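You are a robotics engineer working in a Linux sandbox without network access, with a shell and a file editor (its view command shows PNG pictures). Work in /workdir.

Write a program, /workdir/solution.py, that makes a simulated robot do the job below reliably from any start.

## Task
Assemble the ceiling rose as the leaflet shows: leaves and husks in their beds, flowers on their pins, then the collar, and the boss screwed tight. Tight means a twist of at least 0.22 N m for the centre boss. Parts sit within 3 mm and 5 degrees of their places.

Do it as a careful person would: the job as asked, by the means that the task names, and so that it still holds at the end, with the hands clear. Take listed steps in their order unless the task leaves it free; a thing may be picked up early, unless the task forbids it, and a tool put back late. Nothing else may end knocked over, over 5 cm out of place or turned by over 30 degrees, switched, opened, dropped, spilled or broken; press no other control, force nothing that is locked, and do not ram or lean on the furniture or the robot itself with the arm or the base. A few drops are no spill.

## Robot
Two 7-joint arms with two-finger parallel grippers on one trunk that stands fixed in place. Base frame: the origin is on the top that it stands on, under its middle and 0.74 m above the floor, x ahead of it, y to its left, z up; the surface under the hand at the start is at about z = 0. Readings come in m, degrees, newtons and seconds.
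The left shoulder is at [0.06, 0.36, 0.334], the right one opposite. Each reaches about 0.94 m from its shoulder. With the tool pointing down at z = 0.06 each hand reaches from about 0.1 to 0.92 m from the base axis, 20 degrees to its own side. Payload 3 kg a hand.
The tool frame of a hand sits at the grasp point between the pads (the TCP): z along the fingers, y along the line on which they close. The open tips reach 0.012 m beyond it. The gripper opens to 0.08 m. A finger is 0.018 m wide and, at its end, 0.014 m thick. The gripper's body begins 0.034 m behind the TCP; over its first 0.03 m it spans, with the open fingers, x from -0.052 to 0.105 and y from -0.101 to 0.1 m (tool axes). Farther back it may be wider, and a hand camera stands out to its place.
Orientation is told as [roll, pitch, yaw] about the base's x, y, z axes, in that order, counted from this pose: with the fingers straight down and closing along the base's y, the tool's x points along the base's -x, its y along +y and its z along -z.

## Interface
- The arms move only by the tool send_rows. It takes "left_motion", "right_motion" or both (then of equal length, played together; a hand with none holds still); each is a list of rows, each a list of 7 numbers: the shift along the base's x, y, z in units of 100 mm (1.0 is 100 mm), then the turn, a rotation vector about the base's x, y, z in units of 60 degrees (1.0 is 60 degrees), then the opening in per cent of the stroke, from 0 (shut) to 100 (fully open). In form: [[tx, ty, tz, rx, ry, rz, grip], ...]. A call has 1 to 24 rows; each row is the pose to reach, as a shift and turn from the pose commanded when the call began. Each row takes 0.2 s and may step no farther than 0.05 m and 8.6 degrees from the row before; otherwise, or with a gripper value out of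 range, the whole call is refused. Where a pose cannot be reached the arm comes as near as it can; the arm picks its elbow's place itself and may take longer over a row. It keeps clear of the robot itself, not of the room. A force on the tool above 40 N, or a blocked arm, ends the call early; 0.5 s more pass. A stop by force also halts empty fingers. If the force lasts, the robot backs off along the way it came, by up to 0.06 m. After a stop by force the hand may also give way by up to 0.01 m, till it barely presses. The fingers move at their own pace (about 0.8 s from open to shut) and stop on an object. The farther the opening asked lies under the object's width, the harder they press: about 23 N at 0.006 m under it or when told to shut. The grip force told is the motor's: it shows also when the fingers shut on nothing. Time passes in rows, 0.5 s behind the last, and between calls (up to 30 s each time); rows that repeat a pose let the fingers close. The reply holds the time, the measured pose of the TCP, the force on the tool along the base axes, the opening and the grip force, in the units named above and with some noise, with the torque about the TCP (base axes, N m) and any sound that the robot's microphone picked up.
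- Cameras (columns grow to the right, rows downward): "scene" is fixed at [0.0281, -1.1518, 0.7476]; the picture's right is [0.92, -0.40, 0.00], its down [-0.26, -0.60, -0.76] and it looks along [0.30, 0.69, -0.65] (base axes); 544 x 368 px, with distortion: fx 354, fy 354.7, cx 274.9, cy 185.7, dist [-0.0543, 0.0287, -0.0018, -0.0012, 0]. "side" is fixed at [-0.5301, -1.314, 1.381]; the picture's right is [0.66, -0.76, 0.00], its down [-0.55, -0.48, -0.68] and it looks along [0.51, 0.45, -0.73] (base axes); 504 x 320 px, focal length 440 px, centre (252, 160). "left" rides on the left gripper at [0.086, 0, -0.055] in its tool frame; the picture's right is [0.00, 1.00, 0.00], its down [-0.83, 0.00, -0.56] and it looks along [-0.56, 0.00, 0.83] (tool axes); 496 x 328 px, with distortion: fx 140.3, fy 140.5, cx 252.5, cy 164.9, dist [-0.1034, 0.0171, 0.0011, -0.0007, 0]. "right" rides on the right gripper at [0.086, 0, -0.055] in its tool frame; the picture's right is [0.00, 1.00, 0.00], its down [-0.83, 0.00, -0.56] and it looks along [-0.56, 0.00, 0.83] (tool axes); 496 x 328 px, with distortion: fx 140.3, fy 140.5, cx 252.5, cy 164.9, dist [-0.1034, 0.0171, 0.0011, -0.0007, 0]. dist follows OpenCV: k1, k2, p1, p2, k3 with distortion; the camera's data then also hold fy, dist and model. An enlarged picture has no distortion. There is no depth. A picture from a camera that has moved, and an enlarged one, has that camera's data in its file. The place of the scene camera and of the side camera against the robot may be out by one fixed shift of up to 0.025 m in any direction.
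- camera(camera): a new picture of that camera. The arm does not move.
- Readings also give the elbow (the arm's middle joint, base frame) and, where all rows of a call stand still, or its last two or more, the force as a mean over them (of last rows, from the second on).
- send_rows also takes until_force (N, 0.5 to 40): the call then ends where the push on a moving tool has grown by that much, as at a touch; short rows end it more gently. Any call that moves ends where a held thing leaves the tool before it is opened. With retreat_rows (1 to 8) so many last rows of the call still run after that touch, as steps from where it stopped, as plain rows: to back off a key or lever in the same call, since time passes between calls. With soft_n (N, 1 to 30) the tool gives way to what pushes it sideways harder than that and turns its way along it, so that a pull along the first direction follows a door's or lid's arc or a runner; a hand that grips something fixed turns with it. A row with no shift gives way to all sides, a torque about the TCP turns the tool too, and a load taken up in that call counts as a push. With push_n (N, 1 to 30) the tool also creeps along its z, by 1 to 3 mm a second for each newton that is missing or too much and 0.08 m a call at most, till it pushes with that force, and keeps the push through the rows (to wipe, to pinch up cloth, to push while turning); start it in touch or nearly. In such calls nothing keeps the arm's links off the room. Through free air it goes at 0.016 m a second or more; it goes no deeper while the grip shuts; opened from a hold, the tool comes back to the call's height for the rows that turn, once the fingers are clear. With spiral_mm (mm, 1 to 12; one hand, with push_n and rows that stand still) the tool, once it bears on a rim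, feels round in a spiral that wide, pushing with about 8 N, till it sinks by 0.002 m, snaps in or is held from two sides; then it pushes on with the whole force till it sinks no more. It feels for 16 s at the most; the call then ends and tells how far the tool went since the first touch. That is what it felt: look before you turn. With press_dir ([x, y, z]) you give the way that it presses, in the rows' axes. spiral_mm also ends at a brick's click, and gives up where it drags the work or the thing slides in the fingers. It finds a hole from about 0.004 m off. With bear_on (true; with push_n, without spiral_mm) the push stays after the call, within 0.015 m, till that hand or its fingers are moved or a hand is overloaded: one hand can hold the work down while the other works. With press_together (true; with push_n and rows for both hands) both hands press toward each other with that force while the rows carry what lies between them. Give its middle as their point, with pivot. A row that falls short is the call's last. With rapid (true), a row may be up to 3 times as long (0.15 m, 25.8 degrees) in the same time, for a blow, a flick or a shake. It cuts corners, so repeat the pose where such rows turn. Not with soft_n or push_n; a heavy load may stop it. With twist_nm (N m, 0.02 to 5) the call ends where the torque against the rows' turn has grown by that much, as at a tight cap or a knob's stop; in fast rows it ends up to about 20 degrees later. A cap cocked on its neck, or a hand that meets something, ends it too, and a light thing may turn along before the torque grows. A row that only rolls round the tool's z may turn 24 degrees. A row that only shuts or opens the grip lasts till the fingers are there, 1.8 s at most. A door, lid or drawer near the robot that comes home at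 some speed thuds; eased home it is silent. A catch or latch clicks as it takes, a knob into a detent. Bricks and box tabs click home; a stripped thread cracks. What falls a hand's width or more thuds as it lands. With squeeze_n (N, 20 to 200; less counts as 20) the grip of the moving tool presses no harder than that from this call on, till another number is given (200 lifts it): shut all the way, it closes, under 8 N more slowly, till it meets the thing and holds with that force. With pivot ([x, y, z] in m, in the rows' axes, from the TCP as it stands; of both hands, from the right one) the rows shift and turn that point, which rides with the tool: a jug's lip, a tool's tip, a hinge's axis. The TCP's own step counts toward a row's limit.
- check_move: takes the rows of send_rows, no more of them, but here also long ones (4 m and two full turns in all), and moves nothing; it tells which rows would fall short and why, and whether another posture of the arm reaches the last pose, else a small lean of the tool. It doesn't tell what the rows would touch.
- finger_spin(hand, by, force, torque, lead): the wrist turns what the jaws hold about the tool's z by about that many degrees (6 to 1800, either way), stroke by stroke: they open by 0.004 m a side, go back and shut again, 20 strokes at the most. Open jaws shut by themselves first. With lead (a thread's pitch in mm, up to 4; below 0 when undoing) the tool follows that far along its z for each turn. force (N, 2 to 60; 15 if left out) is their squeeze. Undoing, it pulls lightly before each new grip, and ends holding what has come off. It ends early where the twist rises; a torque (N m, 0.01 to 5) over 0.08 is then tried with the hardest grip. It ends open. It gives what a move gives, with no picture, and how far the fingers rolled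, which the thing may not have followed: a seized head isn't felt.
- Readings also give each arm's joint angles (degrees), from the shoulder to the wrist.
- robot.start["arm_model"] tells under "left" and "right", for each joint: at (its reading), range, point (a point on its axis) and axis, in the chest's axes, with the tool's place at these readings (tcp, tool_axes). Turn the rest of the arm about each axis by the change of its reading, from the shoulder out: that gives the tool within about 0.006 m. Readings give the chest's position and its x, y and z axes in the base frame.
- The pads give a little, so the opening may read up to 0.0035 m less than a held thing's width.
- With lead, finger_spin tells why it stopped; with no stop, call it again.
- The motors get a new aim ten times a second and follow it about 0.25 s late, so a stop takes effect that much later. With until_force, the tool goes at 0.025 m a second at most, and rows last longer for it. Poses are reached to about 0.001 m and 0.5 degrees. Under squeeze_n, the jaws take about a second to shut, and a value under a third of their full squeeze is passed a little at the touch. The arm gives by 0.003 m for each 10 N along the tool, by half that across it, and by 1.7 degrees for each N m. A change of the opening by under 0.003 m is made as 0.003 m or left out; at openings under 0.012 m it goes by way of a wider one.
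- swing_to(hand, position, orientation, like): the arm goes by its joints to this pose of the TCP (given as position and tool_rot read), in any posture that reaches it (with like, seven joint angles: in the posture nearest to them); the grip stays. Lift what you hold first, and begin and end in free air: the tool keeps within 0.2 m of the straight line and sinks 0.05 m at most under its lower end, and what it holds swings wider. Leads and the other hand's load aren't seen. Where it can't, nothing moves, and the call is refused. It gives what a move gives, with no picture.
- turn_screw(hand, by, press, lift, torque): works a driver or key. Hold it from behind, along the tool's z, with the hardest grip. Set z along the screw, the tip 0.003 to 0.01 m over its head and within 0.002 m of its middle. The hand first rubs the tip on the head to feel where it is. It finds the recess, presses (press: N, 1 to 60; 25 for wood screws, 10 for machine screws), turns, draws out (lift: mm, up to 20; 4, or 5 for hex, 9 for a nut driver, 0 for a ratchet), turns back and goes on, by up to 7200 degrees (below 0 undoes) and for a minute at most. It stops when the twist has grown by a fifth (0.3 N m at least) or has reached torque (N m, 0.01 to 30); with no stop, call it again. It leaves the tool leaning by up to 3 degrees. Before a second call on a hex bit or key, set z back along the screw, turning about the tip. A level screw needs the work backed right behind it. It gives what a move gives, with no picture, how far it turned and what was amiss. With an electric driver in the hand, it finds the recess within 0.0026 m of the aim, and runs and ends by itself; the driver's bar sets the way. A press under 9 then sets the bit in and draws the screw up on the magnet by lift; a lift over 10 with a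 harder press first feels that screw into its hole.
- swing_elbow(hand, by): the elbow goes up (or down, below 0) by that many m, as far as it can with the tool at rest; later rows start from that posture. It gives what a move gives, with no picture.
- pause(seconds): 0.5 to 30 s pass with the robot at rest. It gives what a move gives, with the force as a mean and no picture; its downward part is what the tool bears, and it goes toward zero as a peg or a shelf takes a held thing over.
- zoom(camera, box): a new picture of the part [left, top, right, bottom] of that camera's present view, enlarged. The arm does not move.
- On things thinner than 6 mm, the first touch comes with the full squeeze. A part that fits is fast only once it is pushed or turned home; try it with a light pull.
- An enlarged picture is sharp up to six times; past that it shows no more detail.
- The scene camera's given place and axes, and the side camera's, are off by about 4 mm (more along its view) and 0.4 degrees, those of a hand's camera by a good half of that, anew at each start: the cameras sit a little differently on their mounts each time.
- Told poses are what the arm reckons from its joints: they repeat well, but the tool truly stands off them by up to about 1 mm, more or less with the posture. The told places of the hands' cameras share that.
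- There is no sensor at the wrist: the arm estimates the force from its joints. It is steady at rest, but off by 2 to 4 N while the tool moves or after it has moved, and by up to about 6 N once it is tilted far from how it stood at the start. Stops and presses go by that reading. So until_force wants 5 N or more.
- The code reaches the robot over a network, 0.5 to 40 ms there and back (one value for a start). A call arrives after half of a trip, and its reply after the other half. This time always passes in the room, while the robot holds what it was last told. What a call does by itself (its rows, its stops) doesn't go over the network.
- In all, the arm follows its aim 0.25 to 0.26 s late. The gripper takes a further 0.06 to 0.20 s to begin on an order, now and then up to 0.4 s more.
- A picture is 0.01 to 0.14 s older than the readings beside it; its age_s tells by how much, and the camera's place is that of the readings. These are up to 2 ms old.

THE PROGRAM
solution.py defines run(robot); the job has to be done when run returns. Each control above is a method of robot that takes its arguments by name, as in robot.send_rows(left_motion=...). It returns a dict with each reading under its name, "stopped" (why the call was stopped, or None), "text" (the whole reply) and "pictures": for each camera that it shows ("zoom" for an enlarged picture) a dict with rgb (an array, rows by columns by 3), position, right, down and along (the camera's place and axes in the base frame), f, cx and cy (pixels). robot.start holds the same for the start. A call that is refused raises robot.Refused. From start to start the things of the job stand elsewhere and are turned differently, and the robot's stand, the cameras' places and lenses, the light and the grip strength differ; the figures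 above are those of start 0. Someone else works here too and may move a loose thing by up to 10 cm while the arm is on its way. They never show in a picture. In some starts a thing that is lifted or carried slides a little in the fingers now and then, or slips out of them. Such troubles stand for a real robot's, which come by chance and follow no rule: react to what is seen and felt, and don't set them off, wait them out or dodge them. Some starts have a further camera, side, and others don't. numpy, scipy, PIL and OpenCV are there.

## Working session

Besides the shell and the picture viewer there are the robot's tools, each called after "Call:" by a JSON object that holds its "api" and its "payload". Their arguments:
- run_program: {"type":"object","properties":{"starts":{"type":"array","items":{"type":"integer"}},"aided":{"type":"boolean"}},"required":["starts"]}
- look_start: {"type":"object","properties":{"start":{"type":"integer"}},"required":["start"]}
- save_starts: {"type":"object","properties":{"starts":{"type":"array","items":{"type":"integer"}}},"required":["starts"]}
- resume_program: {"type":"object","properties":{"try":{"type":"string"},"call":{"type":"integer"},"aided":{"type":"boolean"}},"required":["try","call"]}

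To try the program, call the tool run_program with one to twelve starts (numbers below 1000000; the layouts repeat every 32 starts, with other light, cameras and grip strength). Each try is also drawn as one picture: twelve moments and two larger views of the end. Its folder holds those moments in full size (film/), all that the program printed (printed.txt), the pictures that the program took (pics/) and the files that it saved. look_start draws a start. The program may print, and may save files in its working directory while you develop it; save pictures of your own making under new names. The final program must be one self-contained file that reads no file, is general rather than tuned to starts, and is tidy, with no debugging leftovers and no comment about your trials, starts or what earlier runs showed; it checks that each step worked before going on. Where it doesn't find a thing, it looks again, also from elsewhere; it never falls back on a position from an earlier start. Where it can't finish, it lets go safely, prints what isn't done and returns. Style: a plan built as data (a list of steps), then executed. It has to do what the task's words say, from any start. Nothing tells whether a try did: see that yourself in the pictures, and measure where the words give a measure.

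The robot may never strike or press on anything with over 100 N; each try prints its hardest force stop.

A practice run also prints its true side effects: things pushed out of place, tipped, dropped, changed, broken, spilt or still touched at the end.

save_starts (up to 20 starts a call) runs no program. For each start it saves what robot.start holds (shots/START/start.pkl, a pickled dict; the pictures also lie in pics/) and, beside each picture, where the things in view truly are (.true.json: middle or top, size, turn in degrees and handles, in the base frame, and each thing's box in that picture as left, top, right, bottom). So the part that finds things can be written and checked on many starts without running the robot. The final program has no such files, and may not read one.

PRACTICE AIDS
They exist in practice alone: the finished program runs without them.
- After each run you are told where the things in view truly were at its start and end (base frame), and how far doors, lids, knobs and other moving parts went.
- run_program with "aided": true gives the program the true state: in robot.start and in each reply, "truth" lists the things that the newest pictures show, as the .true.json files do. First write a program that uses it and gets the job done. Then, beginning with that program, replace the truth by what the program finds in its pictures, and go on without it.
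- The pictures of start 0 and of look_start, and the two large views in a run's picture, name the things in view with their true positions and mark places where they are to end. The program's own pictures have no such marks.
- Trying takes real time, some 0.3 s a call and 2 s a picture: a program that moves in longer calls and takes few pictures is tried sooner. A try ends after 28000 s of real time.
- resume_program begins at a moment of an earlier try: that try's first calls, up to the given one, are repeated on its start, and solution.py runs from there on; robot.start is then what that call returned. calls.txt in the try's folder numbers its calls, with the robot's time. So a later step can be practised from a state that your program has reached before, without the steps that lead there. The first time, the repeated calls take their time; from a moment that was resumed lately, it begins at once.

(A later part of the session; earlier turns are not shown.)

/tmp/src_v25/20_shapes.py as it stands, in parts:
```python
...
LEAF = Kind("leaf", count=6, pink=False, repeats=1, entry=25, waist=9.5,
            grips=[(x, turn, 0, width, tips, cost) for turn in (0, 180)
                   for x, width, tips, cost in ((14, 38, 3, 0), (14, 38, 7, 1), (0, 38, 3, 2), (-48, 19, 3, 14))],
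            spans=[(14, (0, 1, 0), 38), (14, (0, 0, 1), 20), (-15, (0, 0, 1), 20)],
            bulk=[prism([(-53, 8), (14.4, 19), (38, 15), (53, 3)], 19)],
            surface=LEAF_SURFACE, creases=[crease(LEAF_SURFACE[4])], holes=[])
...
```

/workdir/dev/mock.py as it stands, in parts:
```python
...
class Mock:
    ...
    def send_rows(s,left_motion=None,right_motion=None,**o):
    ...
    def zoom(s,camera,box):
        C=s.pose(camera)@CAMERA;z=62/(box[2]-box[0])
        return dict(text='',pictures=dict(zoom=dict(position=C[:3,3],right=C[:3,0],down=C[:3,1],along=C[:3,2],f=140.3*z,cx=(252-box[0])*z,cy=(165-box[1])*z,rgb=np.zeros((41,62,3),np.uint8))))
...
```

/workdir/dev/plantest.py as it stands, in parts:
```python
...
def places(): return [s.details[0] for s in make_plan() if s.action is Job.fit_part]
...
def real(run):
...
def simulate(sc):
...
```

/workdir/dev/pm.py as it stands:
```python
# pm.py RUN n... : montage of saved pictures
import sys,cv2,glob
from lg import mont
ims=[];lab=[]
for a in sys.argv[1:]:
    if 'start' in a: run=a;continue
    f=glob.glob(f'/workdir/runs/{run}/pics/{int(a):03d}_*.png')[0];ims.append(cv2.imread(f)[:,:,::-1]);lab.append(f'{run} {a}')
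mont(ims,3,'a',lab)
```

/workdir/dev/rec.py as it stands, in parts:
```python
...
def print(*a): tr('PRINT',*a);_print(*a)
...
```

```bash
cd /workdir/runs; grep -h "is not where it was\|escaped" 0[12]*/printed.txt 03[4-6]*/printed.txt | sed 's/.*: //' | sort | uniq -c; awk '$2>755 && $2<766' 027_start114/calls.txt; cd ../dev; python pm.py 035_start217 741 754 766 035_start218 502 515 528
```

```text
      1     raise Setback("the plate is not where it was")
      1 a collar has escaped the fingers
      8 a flower has escaped the fingers
     11 a flower is not where it was
      9 a husk has escaped the fingers
      5 a husk is not where it was
      7 a leaf has escaped the fingers
      2 a leaf is not where it was
      7 the plate is not where it was
474 755.5 s send_rows
475 755.5 s check_move
476 757.5 s send_rows
477 759.6 s send_rows
478 762.3 s send_rows
479 763.4 s send_rows
480 764.7 s send_rows
```

View /workdir/view/a.png

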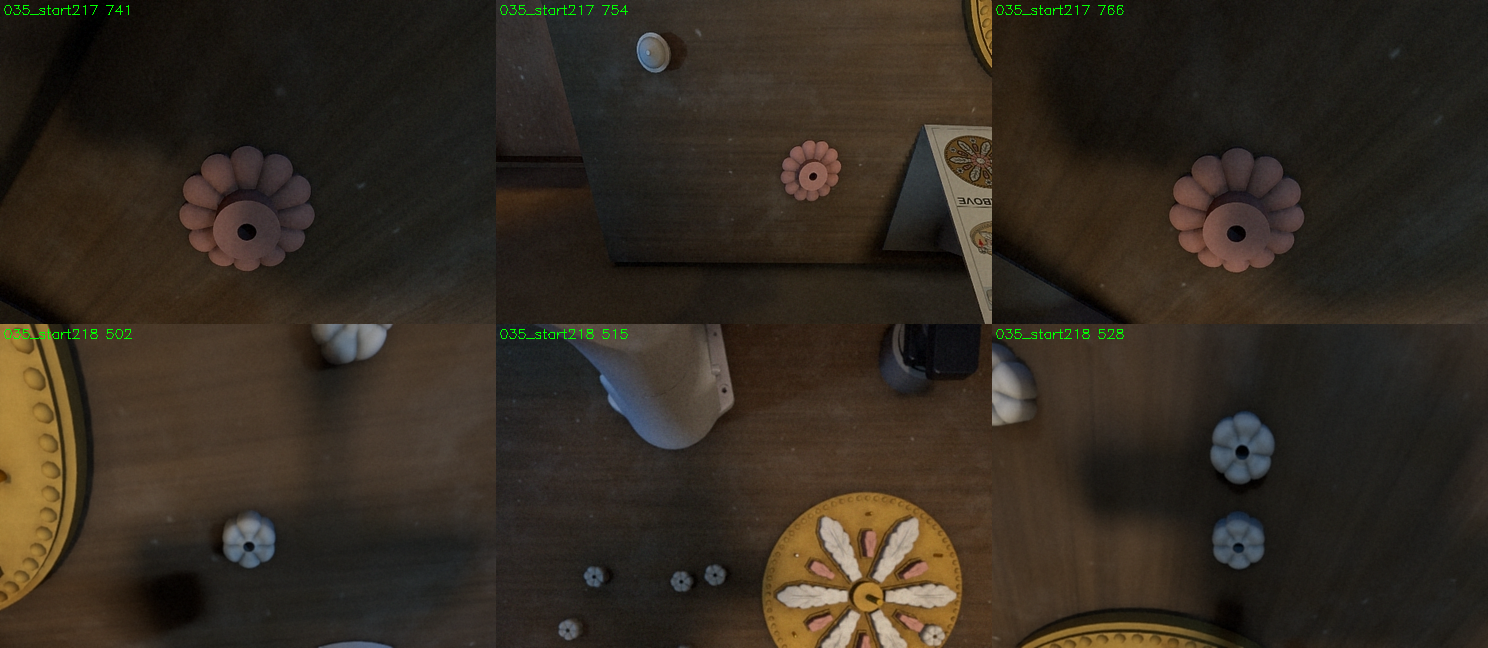

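```bash
cd /workdir; python - <<'E'
import glob
for run,pic in (('035_start217',741),('035_start218',502)):
    pics=sorted(int(p.split('/')[-1][:3]) for p in glob.glob(f'runs/{run}/pics/*_zoom.png'))
    C=[l.split() for l in open(f'runs/{run}/calls.txt') if l[0].isdigit()]
    Z=[i for i,c in enumerate(C) if c[-1]=='zoom']
    i=Z[pics.index(pic)];print(run,len(pics),len(Z));print('; '.join(' '.join(c) for c in C[i:i+10]))
E
cat > solution.py <<'E'
import numpy as np
def run(robot):
    s=robot.start
    side=min(('left','right'),key=lambda a:s[a+'_position'][2]);p=np.array(s[side+'_position'])
    def near(): 
        T=robot.camera(camera=side)['truth'];return [(t['name'],t['centre']) for t in T if 'centre' in t and np.linalg.norm(t['centre']-p)<.12]
    print(side,p,s[side+'_tool_rot'],s[side+'_finger_gap'],near())
    r=robot.send_rows(**{side+'_motion':[[0]*7]});print(r['stopped'],r[side+'_finger_gap'],near())
E
```

```text
035_start217 162 162
680 1197.3 s zoom; 681 1198.5 s send_rows; 682 1198.5 s check_move; 683 1200.1 s send_rows; 684 1201.8 s send_rows; 685 1206.7 s send_rows; 686 1208.0 s send_rows; 687 1209.3 s send_rows; 688 1212.1 s send_rows; 689 1215.0 s swing_to
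035_start218 149 149
453 705.7 s zoom; 454 707.0 s send_rows; 455 707.0 s check_move; 456 708.7 s send_rows; 457 710.8 s send_rows; 458 713.7 s send_rows; 459 715.1 s send_rows; 460 716.2 s send_rows; 461 718.9 s send_rows; 462 722.3 s swing_to
```

Call:
{"api": "resume_program", "payload": {"try": "027_start114", "call": 478, "aided": true}}

```text
start 114: the program ran to its end; ended at 755 s after 3 calls; force stops 0; side effects: none; picture: runs/039_start114/film.png
truly, at the start (base frame, m): rose backplate middle [0.298, -0.234, 0.041], turned -1.0 degrees; long plaster leaf middle [0.311, 0.035, 0.01], turned -136.0 degrees; small plaster husk middle [0.339, -0.681, 0.011], turned -149.0 degrees; plaster flower middle [0.385, -0.474, 0.008], turned 133.0 degrees; long plaster leaf middle [0.124, 0.074, 0.01], turned -53.0 degrees; small plaster husk middle [0.488, -0.29, 0.011], turned 98.0 degrees; plaster flower middle [0.233, -0.71, 0.008], turned 104.0 degrees; long plaster leaf middle [0.229, 0.156, 0.01], turned -99.0 degrees; small plaster husk middle [0.144, -0.652, 0.011], turned 166.0 degrees; plaster flower middle [0.458, -0.62, 0.008], turned -82.0 degrees; long plaster leaf middle [0.454, -0.017, 0.01], turned 11.0 degrees; small plaster husk middle [0.517, -0.405, 0.011], turned 18.0 degrees; plaster flower middle [0.283, -0.434, 0.008], turned 123.0 degrees; long plaster leaf middle [0.431, 0.071, 0.01], turned 0.0 degrees; small plaster husk middle [0.469, -0.483, 0.011], turned -111.0 degrees; plaster flower middle [0.46, -0.553, 0.008], turned -1.0 degrees
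truly, at the end (base frame, m): rose backplate middle [0.298, -0.234, 0.041], turned -1.0 degrees; long plaster leaf middle [0.34, -0.165, 0.032], turned 59.0 degrees; small plaster husk middle [0.229, -0.271, 0.033], turned -152.0 degrees; plaster flower middle [0.301, -0.11, 0.03], turned 179.0 degrees; long plaster leaf middle [0.337, -0.307, 0.032], turned -61.0 degrees; small plaster husk middle [0.366, -0.275, 0.033], turned -31.0 degrees; plaster flower middle [0.233, -0.71, 0.008], turned 104.0 degrees; long plaster leaf middle [0.256, -0.303, 0.032], turned -121.0 degrees; small plaster husk middle [0.297, -0.313, 0.033], turned -91.0 degrees; plaster flower middle [0.458, -0.62, 0.008], turned -82.0 degrees; long plaster leaf middle [0.381, -0.235, 0.032], turned -2.0 degrees; small plaster husk middle [0.367, -0.196, 0.033], turned 29.0 degrees; plaster flower middle [0.406, -0.175, 0.03], turned -121.0 degrees; long plaster leaf middle [0.259, -0.163, 0.032], turned 119.0 degrees; small plaster husk middle [0.3, -0.155, 0.033], turned 88.0 degrees; plaster flower middle [0.498, -0.464, 0.008], turned 29.0 degrees
right [ 0.4605 -0.5534  0.0215] [-0.2, 30.1, -61.6] 0.053 [('plaster flower', [0.458, -0.62, 0.008]), ('plaster flower', [0.498, -0.464, 0.008])]
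None 0.0 [('plaster flower', [0.458, -0.62, 0.008]), ('plaster flower', [0.498, -0.464, 0.008])]
```

```bash
cd /workdir; cat > solution.py <<'E'
import numpy as np
def run(robot):
    s=robot.start
    side=min(('left','right'),key=lambda a:s[a+'_position'][2]);p=np.array(s[side+'_position'])
    def pic(): robot.zoom(camera=side,box=[150,140,350,272])
    print(side,p,s[side+'_tool_rot'],s[side+'_finger_gap'],s[side+'_force'],s['stopped']);pic()
    for _ in range(2):
        r=robot.send_rows(**{side+'_motion':[[0]*7]});print(r['stopped'],r[side+'_finger_gap'],r[side+'_force']);pic()
E
```

```text
(no output)
```

Call:
{"api": "resume_program", "payload": {"try": "035_start217", "call": 685}}

```text
start 217: the program ran to its end; ended at 1164 s after 5 calls; force stops 0; side effects: none; picture: runs/040_start217/film.png
truly, at the start (base frame, m): rose backplate middle [0.327, 0.076, 0.041], turned -95.0 degrees; long plaster leaf middle [0.247, 0.286, 0.01], turned 6.0 degrees; small plaster husk middle [0.099, -0.036, 0.011], turned -169.0 degrees; plaster flower middle [0.42, -0.135, 0.008], turned 41.0 degrees; long plaster leaf middle [0.241, 0.382, 0.01], turned 127.0 degrees; small plaster husk middle [0.342, -0.367, 0.011], turned 18.0 degrees; plaster flower middle [0.266, -0.188, 0.008], turned 16.0 degrees; long plaster leaf middle [0.265, 0.518, 0.01], turned 168.0 degrees; small plaster husk middle [0.41, -0.343, 0.011], turned 9.0 degrees; plaster flower middle [0.351, -0.254, 0.008], turned -173.0 degrees; long plaster leaf middle [0.415, 0.288, 0.01], turned 9.0 degrees; small plaster husk middle [0.432, -0.272, 0.011], turned 47.0 degrees; plaster flower middle [0.433, -0.204, 0.008], turned -13.0 degrees; long plaster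 leaf middle [0.436, 0.356, 0.01], turned -3.0 degrees; small plaster husk middle [0.13, -0.168, 0.011], turned 130.0 degrees; plaster flower middle [0.336, -0.165, 0.008], turned 102.0 degrees
truly, at the end (base frame, m): rose backplate middle [0.327, 0.076, 0.041], turned -95.0 degrees; long plaster leaf middle [0.334, 0.158, 0.032], turned 86.0 degrees; small plaster husk middle [0.406, 0.069, 0.033], turned -5.0 degrees; plaster flower middle [0.397, 0.177, 0.03], turned -155.0 degrees; long plaster leaf middle [0.193, 0.433, 0.01], turned 155.0 degrees; small plaster husk middle [0.362, 0.005, 0.033], turned -65.0 degrees; plaster flower middle [0.204, 0.087, 0.03], turned 25.0 degrees; long plaster leaf middle [0.253, 0.041, 0.032], turned -155.0 degrees; small plaster husk middle [0.283, 0.011, 0.033], turned -123.0 degrees; plaster flower middle [0.257, -0.026, 0.03], turned 101.0 degrees; long plaster leaf middle [0.401, 0.111, 0.032], turned 25.0 degrees; small plaster husk middle [0.248, 0.083, 0.033], turned 175.0 degrees; plaster flower middle [0.38, -0.035, 0.03], turned -155.0 degrees; long plaster leaf middle [0.26, 0.124, 0.032], turned 145.0 degrees; small plaster husk middle [0.293, 0.148, 0.033], turned 114.0 degrees; plaster flower middle [0.274, 0.188, 0.03], turned -156.0 degrees
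right [ 0.621  -0.2703  0.0212] [0.0, 0.0, 135.3] 0.0589 [0.8, -1.6, 0.8] None
None 0.0 [0.7, -1.4, 1.0]
None 0.0 [0.7, -1.4, 1.0]
```

```bash
cd /workdir; cat > solution.py <<'E'
import numpy as np
def run(robot):
    s=robot.start;side='left';out=[]
    print(s[side+'_position'],s[side+'_tool_rot'],s[side+'_force'])
    r=robot.send_rows(left_motion=[[0,0,-.025*i,0,0,0,0] for i in range(1,6)],until_force=8)
    for _ in range(16):
        r=robot.send_rows(left_motion=[[0,0,-.005,0,0,0,0]]);out.append(f"{r['left_position'][2]*1000:.1f} {r['left_force']} {(r['stopped'] or '')[:70]}")
    print('; '.join(out))
E
```

```text
(no output)
```

Call:
{"api": "resume_program", "payload": {"try": "037_start212", "call": 579}}

```text
start 212: the program ran to its end; ended at 887 s after 17 calls; force stops 0; side effects: rose boss is still touched; picture: runs/041_start212/film.png
truly, at the start (base frame, m): rose backplate middle [0.342, 0.185, 0.041], turned -91.0 degrees; long plaster leaf middle [0.388, 0.638, 0.01], turned -155.0 degrees; small plaster husk middle [0.573, -0.228, 0.011], turned 39.0 degrees; plaster flower middle [0.406, -0.027, 0.008], turned -64.0 degrees; long plaster leaf middle [0.342, 0.521, 0.01], turned 79.0 degrees; small plaster husk middle [0.334, -0.043, 0.011], turned -16.0 degrees; plaster flower middle [0.461, -0.322, 0.008], turned 123.0 degrees; long plaster leaf middle [0.217, 0.567, 0.01], turned -138.0 degrees; small plaster husk middle [0.28, -0.021, 0.011], turned 58.0 degrees; plaster flower middle [0.082, 0.109, 0.008], turned -58.0 degrees; long plaster leaf middle [0.553, 0.545, 0.01], turned -146.0 degrees; small plaster husk middle [0.131, -0.064, 0.011], turned -176.0 degrees; plaster flower middle [0.36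, -0.343, 0.008], turned -60.0 degrees; long plaster leaf middle [0.453, 0.461, 0.01], turned -77.0 degrees; small plaster husk middle [0.472, -0.09, 0.011], turned 109.0 degrees; plaster flower middle [0.575, -0.129, 0.008], turned -115.0 degrees
truly, at the end (base frame, m): rose backplate middle [0.342, 0.186, 0.041], turned -91.0 degrees; long plaster leaf middle [0.411, 0.142, 0.032], turned -31.0 degrees; small plaster husk middle [0.379, 0.117, 0.033], turned -62.0 degrees; plaster flower middle [0.405, 0.291, 0.03], turned 29.0 degrees; long plaster leaf middle [0.272, 0.227, 0.032], turned 149.0 degrees; small plaster husk middle [0.304, 0.256, 0.033], turned 119.0 degrees; plaster flower middle [0.401, 0.078, 0.03], turned 27.0 degrees; long plaster leaf middle [0.27, 0.146, 0.032], turned -152.0 degrees; small plaster husk middle [0.382, 0.253, 0.033], turned 59.0 degrees; plaster flower middle [0.282, 0.294, 0.03], turned -152.0 degrees; long plaster leaf middle [0.34, 0.103, 0.032], turned -92.0 degrees; small plaster husk middle [0.263, 0.187, 0.033], turned 178.0 degrees; plaster flower middle [0.465, 0.182, 0.03], turned 149.0 degrees; long plaster leaf middle [0.414, 0.226, 0.032], turned 29.0 degrees; small plaster husk middle [0.301, 0.119, 0.033], turned -121.0 degrees; plaster flower middle [0.278, 0.081, 0.03], turned -91.0 degrees
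[0.3424, 0.1859, 0.1185] [0.3, 0.4, -119.8] [-0.7, -1.5, 0.2]
106.0 [1.1, -0.7, -0.9] ; 104.7 [1.0, -0.6, -0.4] ; 104.8 [1.0, -0.6, -0.5] ; 103.5 [0.1, -1.2, 0.4] ; 103.5 [0.1, -1.3, 0.4] ; 102.8 [0.1, 0.4, 0.0] ; 102.7 [0.1, 0.4, -0.3] ; 101.5 [0.7, -0.7, 0.7] ; 101.6 [0.8, -0.6, 0.8] ; 100.5 [0.5, -1.7, -1.4] ; 100.7 [0.3, -1.4, -1.4] ; 98.6 [-0.6, -1.9, -3.3] ; 98.6 [-2.5, 1.1, -1.7] ; 98.6 [-2.6, 1.0, -1.6] ; 98.6 [-3.8, 1.3, 1.5] ; 98.6 [-3.5, 1.6, 1.6]
```

```bash
cd /workdir; cp /tmp/solution_v25.py solution.py; ls runs | tail -3
```

```text
039_start114
040_start217
041_start212
```

```bash
cd /workdir/dev; ls ../runs/040_start217/pics | tail -8; python - <<'E'
import glob,cv2,numpy as np
f=sorted(glob.glob('/workdir/runs/040_start217/pics/*zoom.png'))[-3:-1]
cv2.imwrite('/workdir/view/a.png',np.hstack([cv2.imread(x) for x in f]))
E
grep -n "(0, 38, 3, 2)" src/*.py; nproc; ls *.py | tr '\n' ' '
```

```text
740_zoom.json
740_zoom.png
742_zoom.json
742_zoom.png
744_zoom.json
744_zoom.png
src/20_shapes.py:116:                   for x, width, tips, cost in ((14, 38, 3, 0), (14, 38, 7, 1), (0, 38, 3, 2), (-48, 19, 3, 14))],
2
ba.py body.py crop.py dv.py ed.py endm.py exp1.py exp10.py exp11.py exp12.py exp13.py exp14.py exp15.py exp16.py exp17.py exp2.py exp3.py exp4.py exp5.py exp6.py exp7.py exp8.py exp9.py gripstat.py guard.py kin.py l2.py layout.py leafstat.py lg.py meas.py mkres.py mock.py mont.py montage.py orc.py orc2.py plantest.py platefit.py pm.py prod.py rec.py refine.py refplate.py res.py shapefit.py show.py shp.py smoke.py t1.py t10.py t11.py t12.py t13.py t14.py t15.py t16.py t17.py t18.py t19.py t2.py t20.py t21.py t22.py t23.py t24.py t25.py t26.py t27.py t28.py t29.py t3.py t30.py t31.py t32.py t33.py t34.py t35.py t36.py t37.py t38.py t39.py t4.py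 t40.py t41.py t42.py t43.py t44.py t45.py t46.py t47.py t48.py t5.py t6.py t7.py t8.py t9.py vt.py 
```

View /workdir/view/a.png

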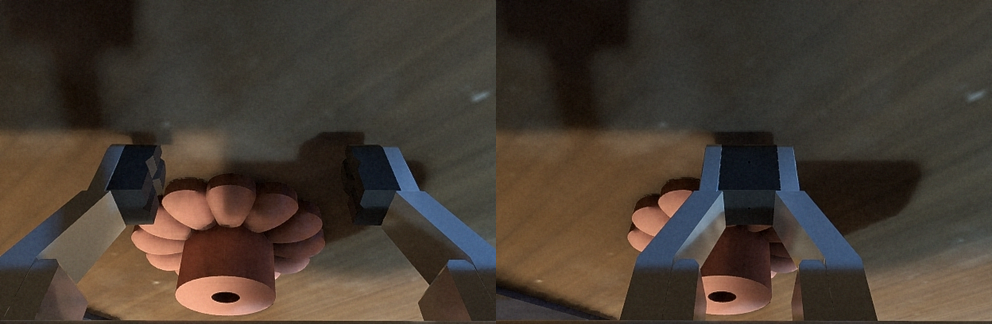

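```bash
cd /workdir/dev; export OMP_NUM_THREADS=1; sed -i 's/(0, 38, 3, 2)/(9, 38, 3, 2)/' src/20_shapes.py; ./build.sh; diff ../solution.py /tmp/solution_v25.py; head -12 dv.py; cat > pl2.py <<'E'
import plantest as pt,sys,time
from plantest import *
P=places()[:6];pt.places=lambda:P
for s in sys.argv[1:]:
    t=time.time();sc=real(s);print(s,sum(p.kind is LEAF for p in sc.loose),simulate(sc),f'{time.time()-t:.0f}s',flush=True)
E
(timeout 500 python pl2.py $(seq 0 2 31) > /tmp/a.txt 2>&1 &) ; timeout 500 python pl2.py $(seq 1 2 31) > /tmp/b.txt 2>&1; sleep 20; sort -n /tmp/a.txt /tmp/b.txt | cut -c1-200
```

```text
1995 ../solution.py
255c255
<                    for x, width, tips, cost in ((14, 38, 3, 0), (14, 38, 7, 1), (9, 38, 3, 2), (-48, 19, 3, 14))],
---
>                    for x, width, tips, cost in ((14, 38, 3, 0), (14, 38, 7, 1), (0, 38, 3, 2), (-48, 19, 3, 14))],
from prod import *
import pickle
from lg import mont
def load(run):
    L=pickle.load(open(f'/workdir/runs/{run}/log.pkl','rb'))
    if L and 'cast' not in L[0]:
        C={}
        for e in L:
            if 'check_camera' in e['tag']:
                v=rv(dict(e,cast=0)).without([carry(e['plate'],PLATE_DISC)]);C.setdefault(e['side'],[]).append(np.median(v.tint[v.hidden==0]))
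        for e in L: e['cast']=np.median(C[e['side']])
    return L
0 5 l[ 497 -111]r30:17(15s) 18s
1 5 l[421  16]l20:12(2s) 4s
2 5 Rl[166 465]l52:11(2s) 6s
3 5 l[199 488]l52:12(2s) Rl[246 364]l42:8(3s) 8s
4 5 Rl[  76 -166]l-20:9(4s) 10s
5 5 Rl[255 490]l20:7(3s) Rl[ 98 533]l52:18(2s) 8s
6 5 Rl[184 250]r-20:6(2s) 5s
7 5  4s
8 5 Rl[183 455]l52[  7.  -3.   9. -24.   0.  18.]:20(48s) Rl[400 465]l0:6(2s) 54s
9 5  3s
10 5 l[ 153 -170]r30:13(1s) l[292  -3]r30:14(2s) 5s
11 5 l[366  42]r30:15(4s) 7s
12 5  3s
13 5  3s
14 5  4s
15 5  4s
16 5  4s
17 5  3s
19 5  2s
21 5 Rl[269 486]l20:6(2s) 4s
23 5  3s
25 5 Rl[241 382]r42:14(6s) 9s
27 5  4s
29 5 Rl[555  76]l-10[-5.  1.  1.  8.  0. 44.]:17(13s) 18s
31 5 Rl[171 501]l52:15(7s) 11s
```

```bash
sleep 30; tail -7 /tmp/a.txt | cut -c1-160; cp -r /workdir/dev/src /tmp/src_v26; cp /workdir/solution.py /tmp/solution_v26.py; df -h /workdir | tail -1
```

```text
16 5  4s
18 5 l[229 156]l0:15(2s) Rl[124  74]l20[  3.  -2.   1.  10.   0. -28.]:15(17s) 22s
20 5  2s
22 5  2s
24 5  2s
26 5 Rl[228 357]l52[  4.  -4.   5.  24.   0. -18.]:17(9s) 11s
28 5  2s
/dev/vda        252G   12G   70G  15% /
```

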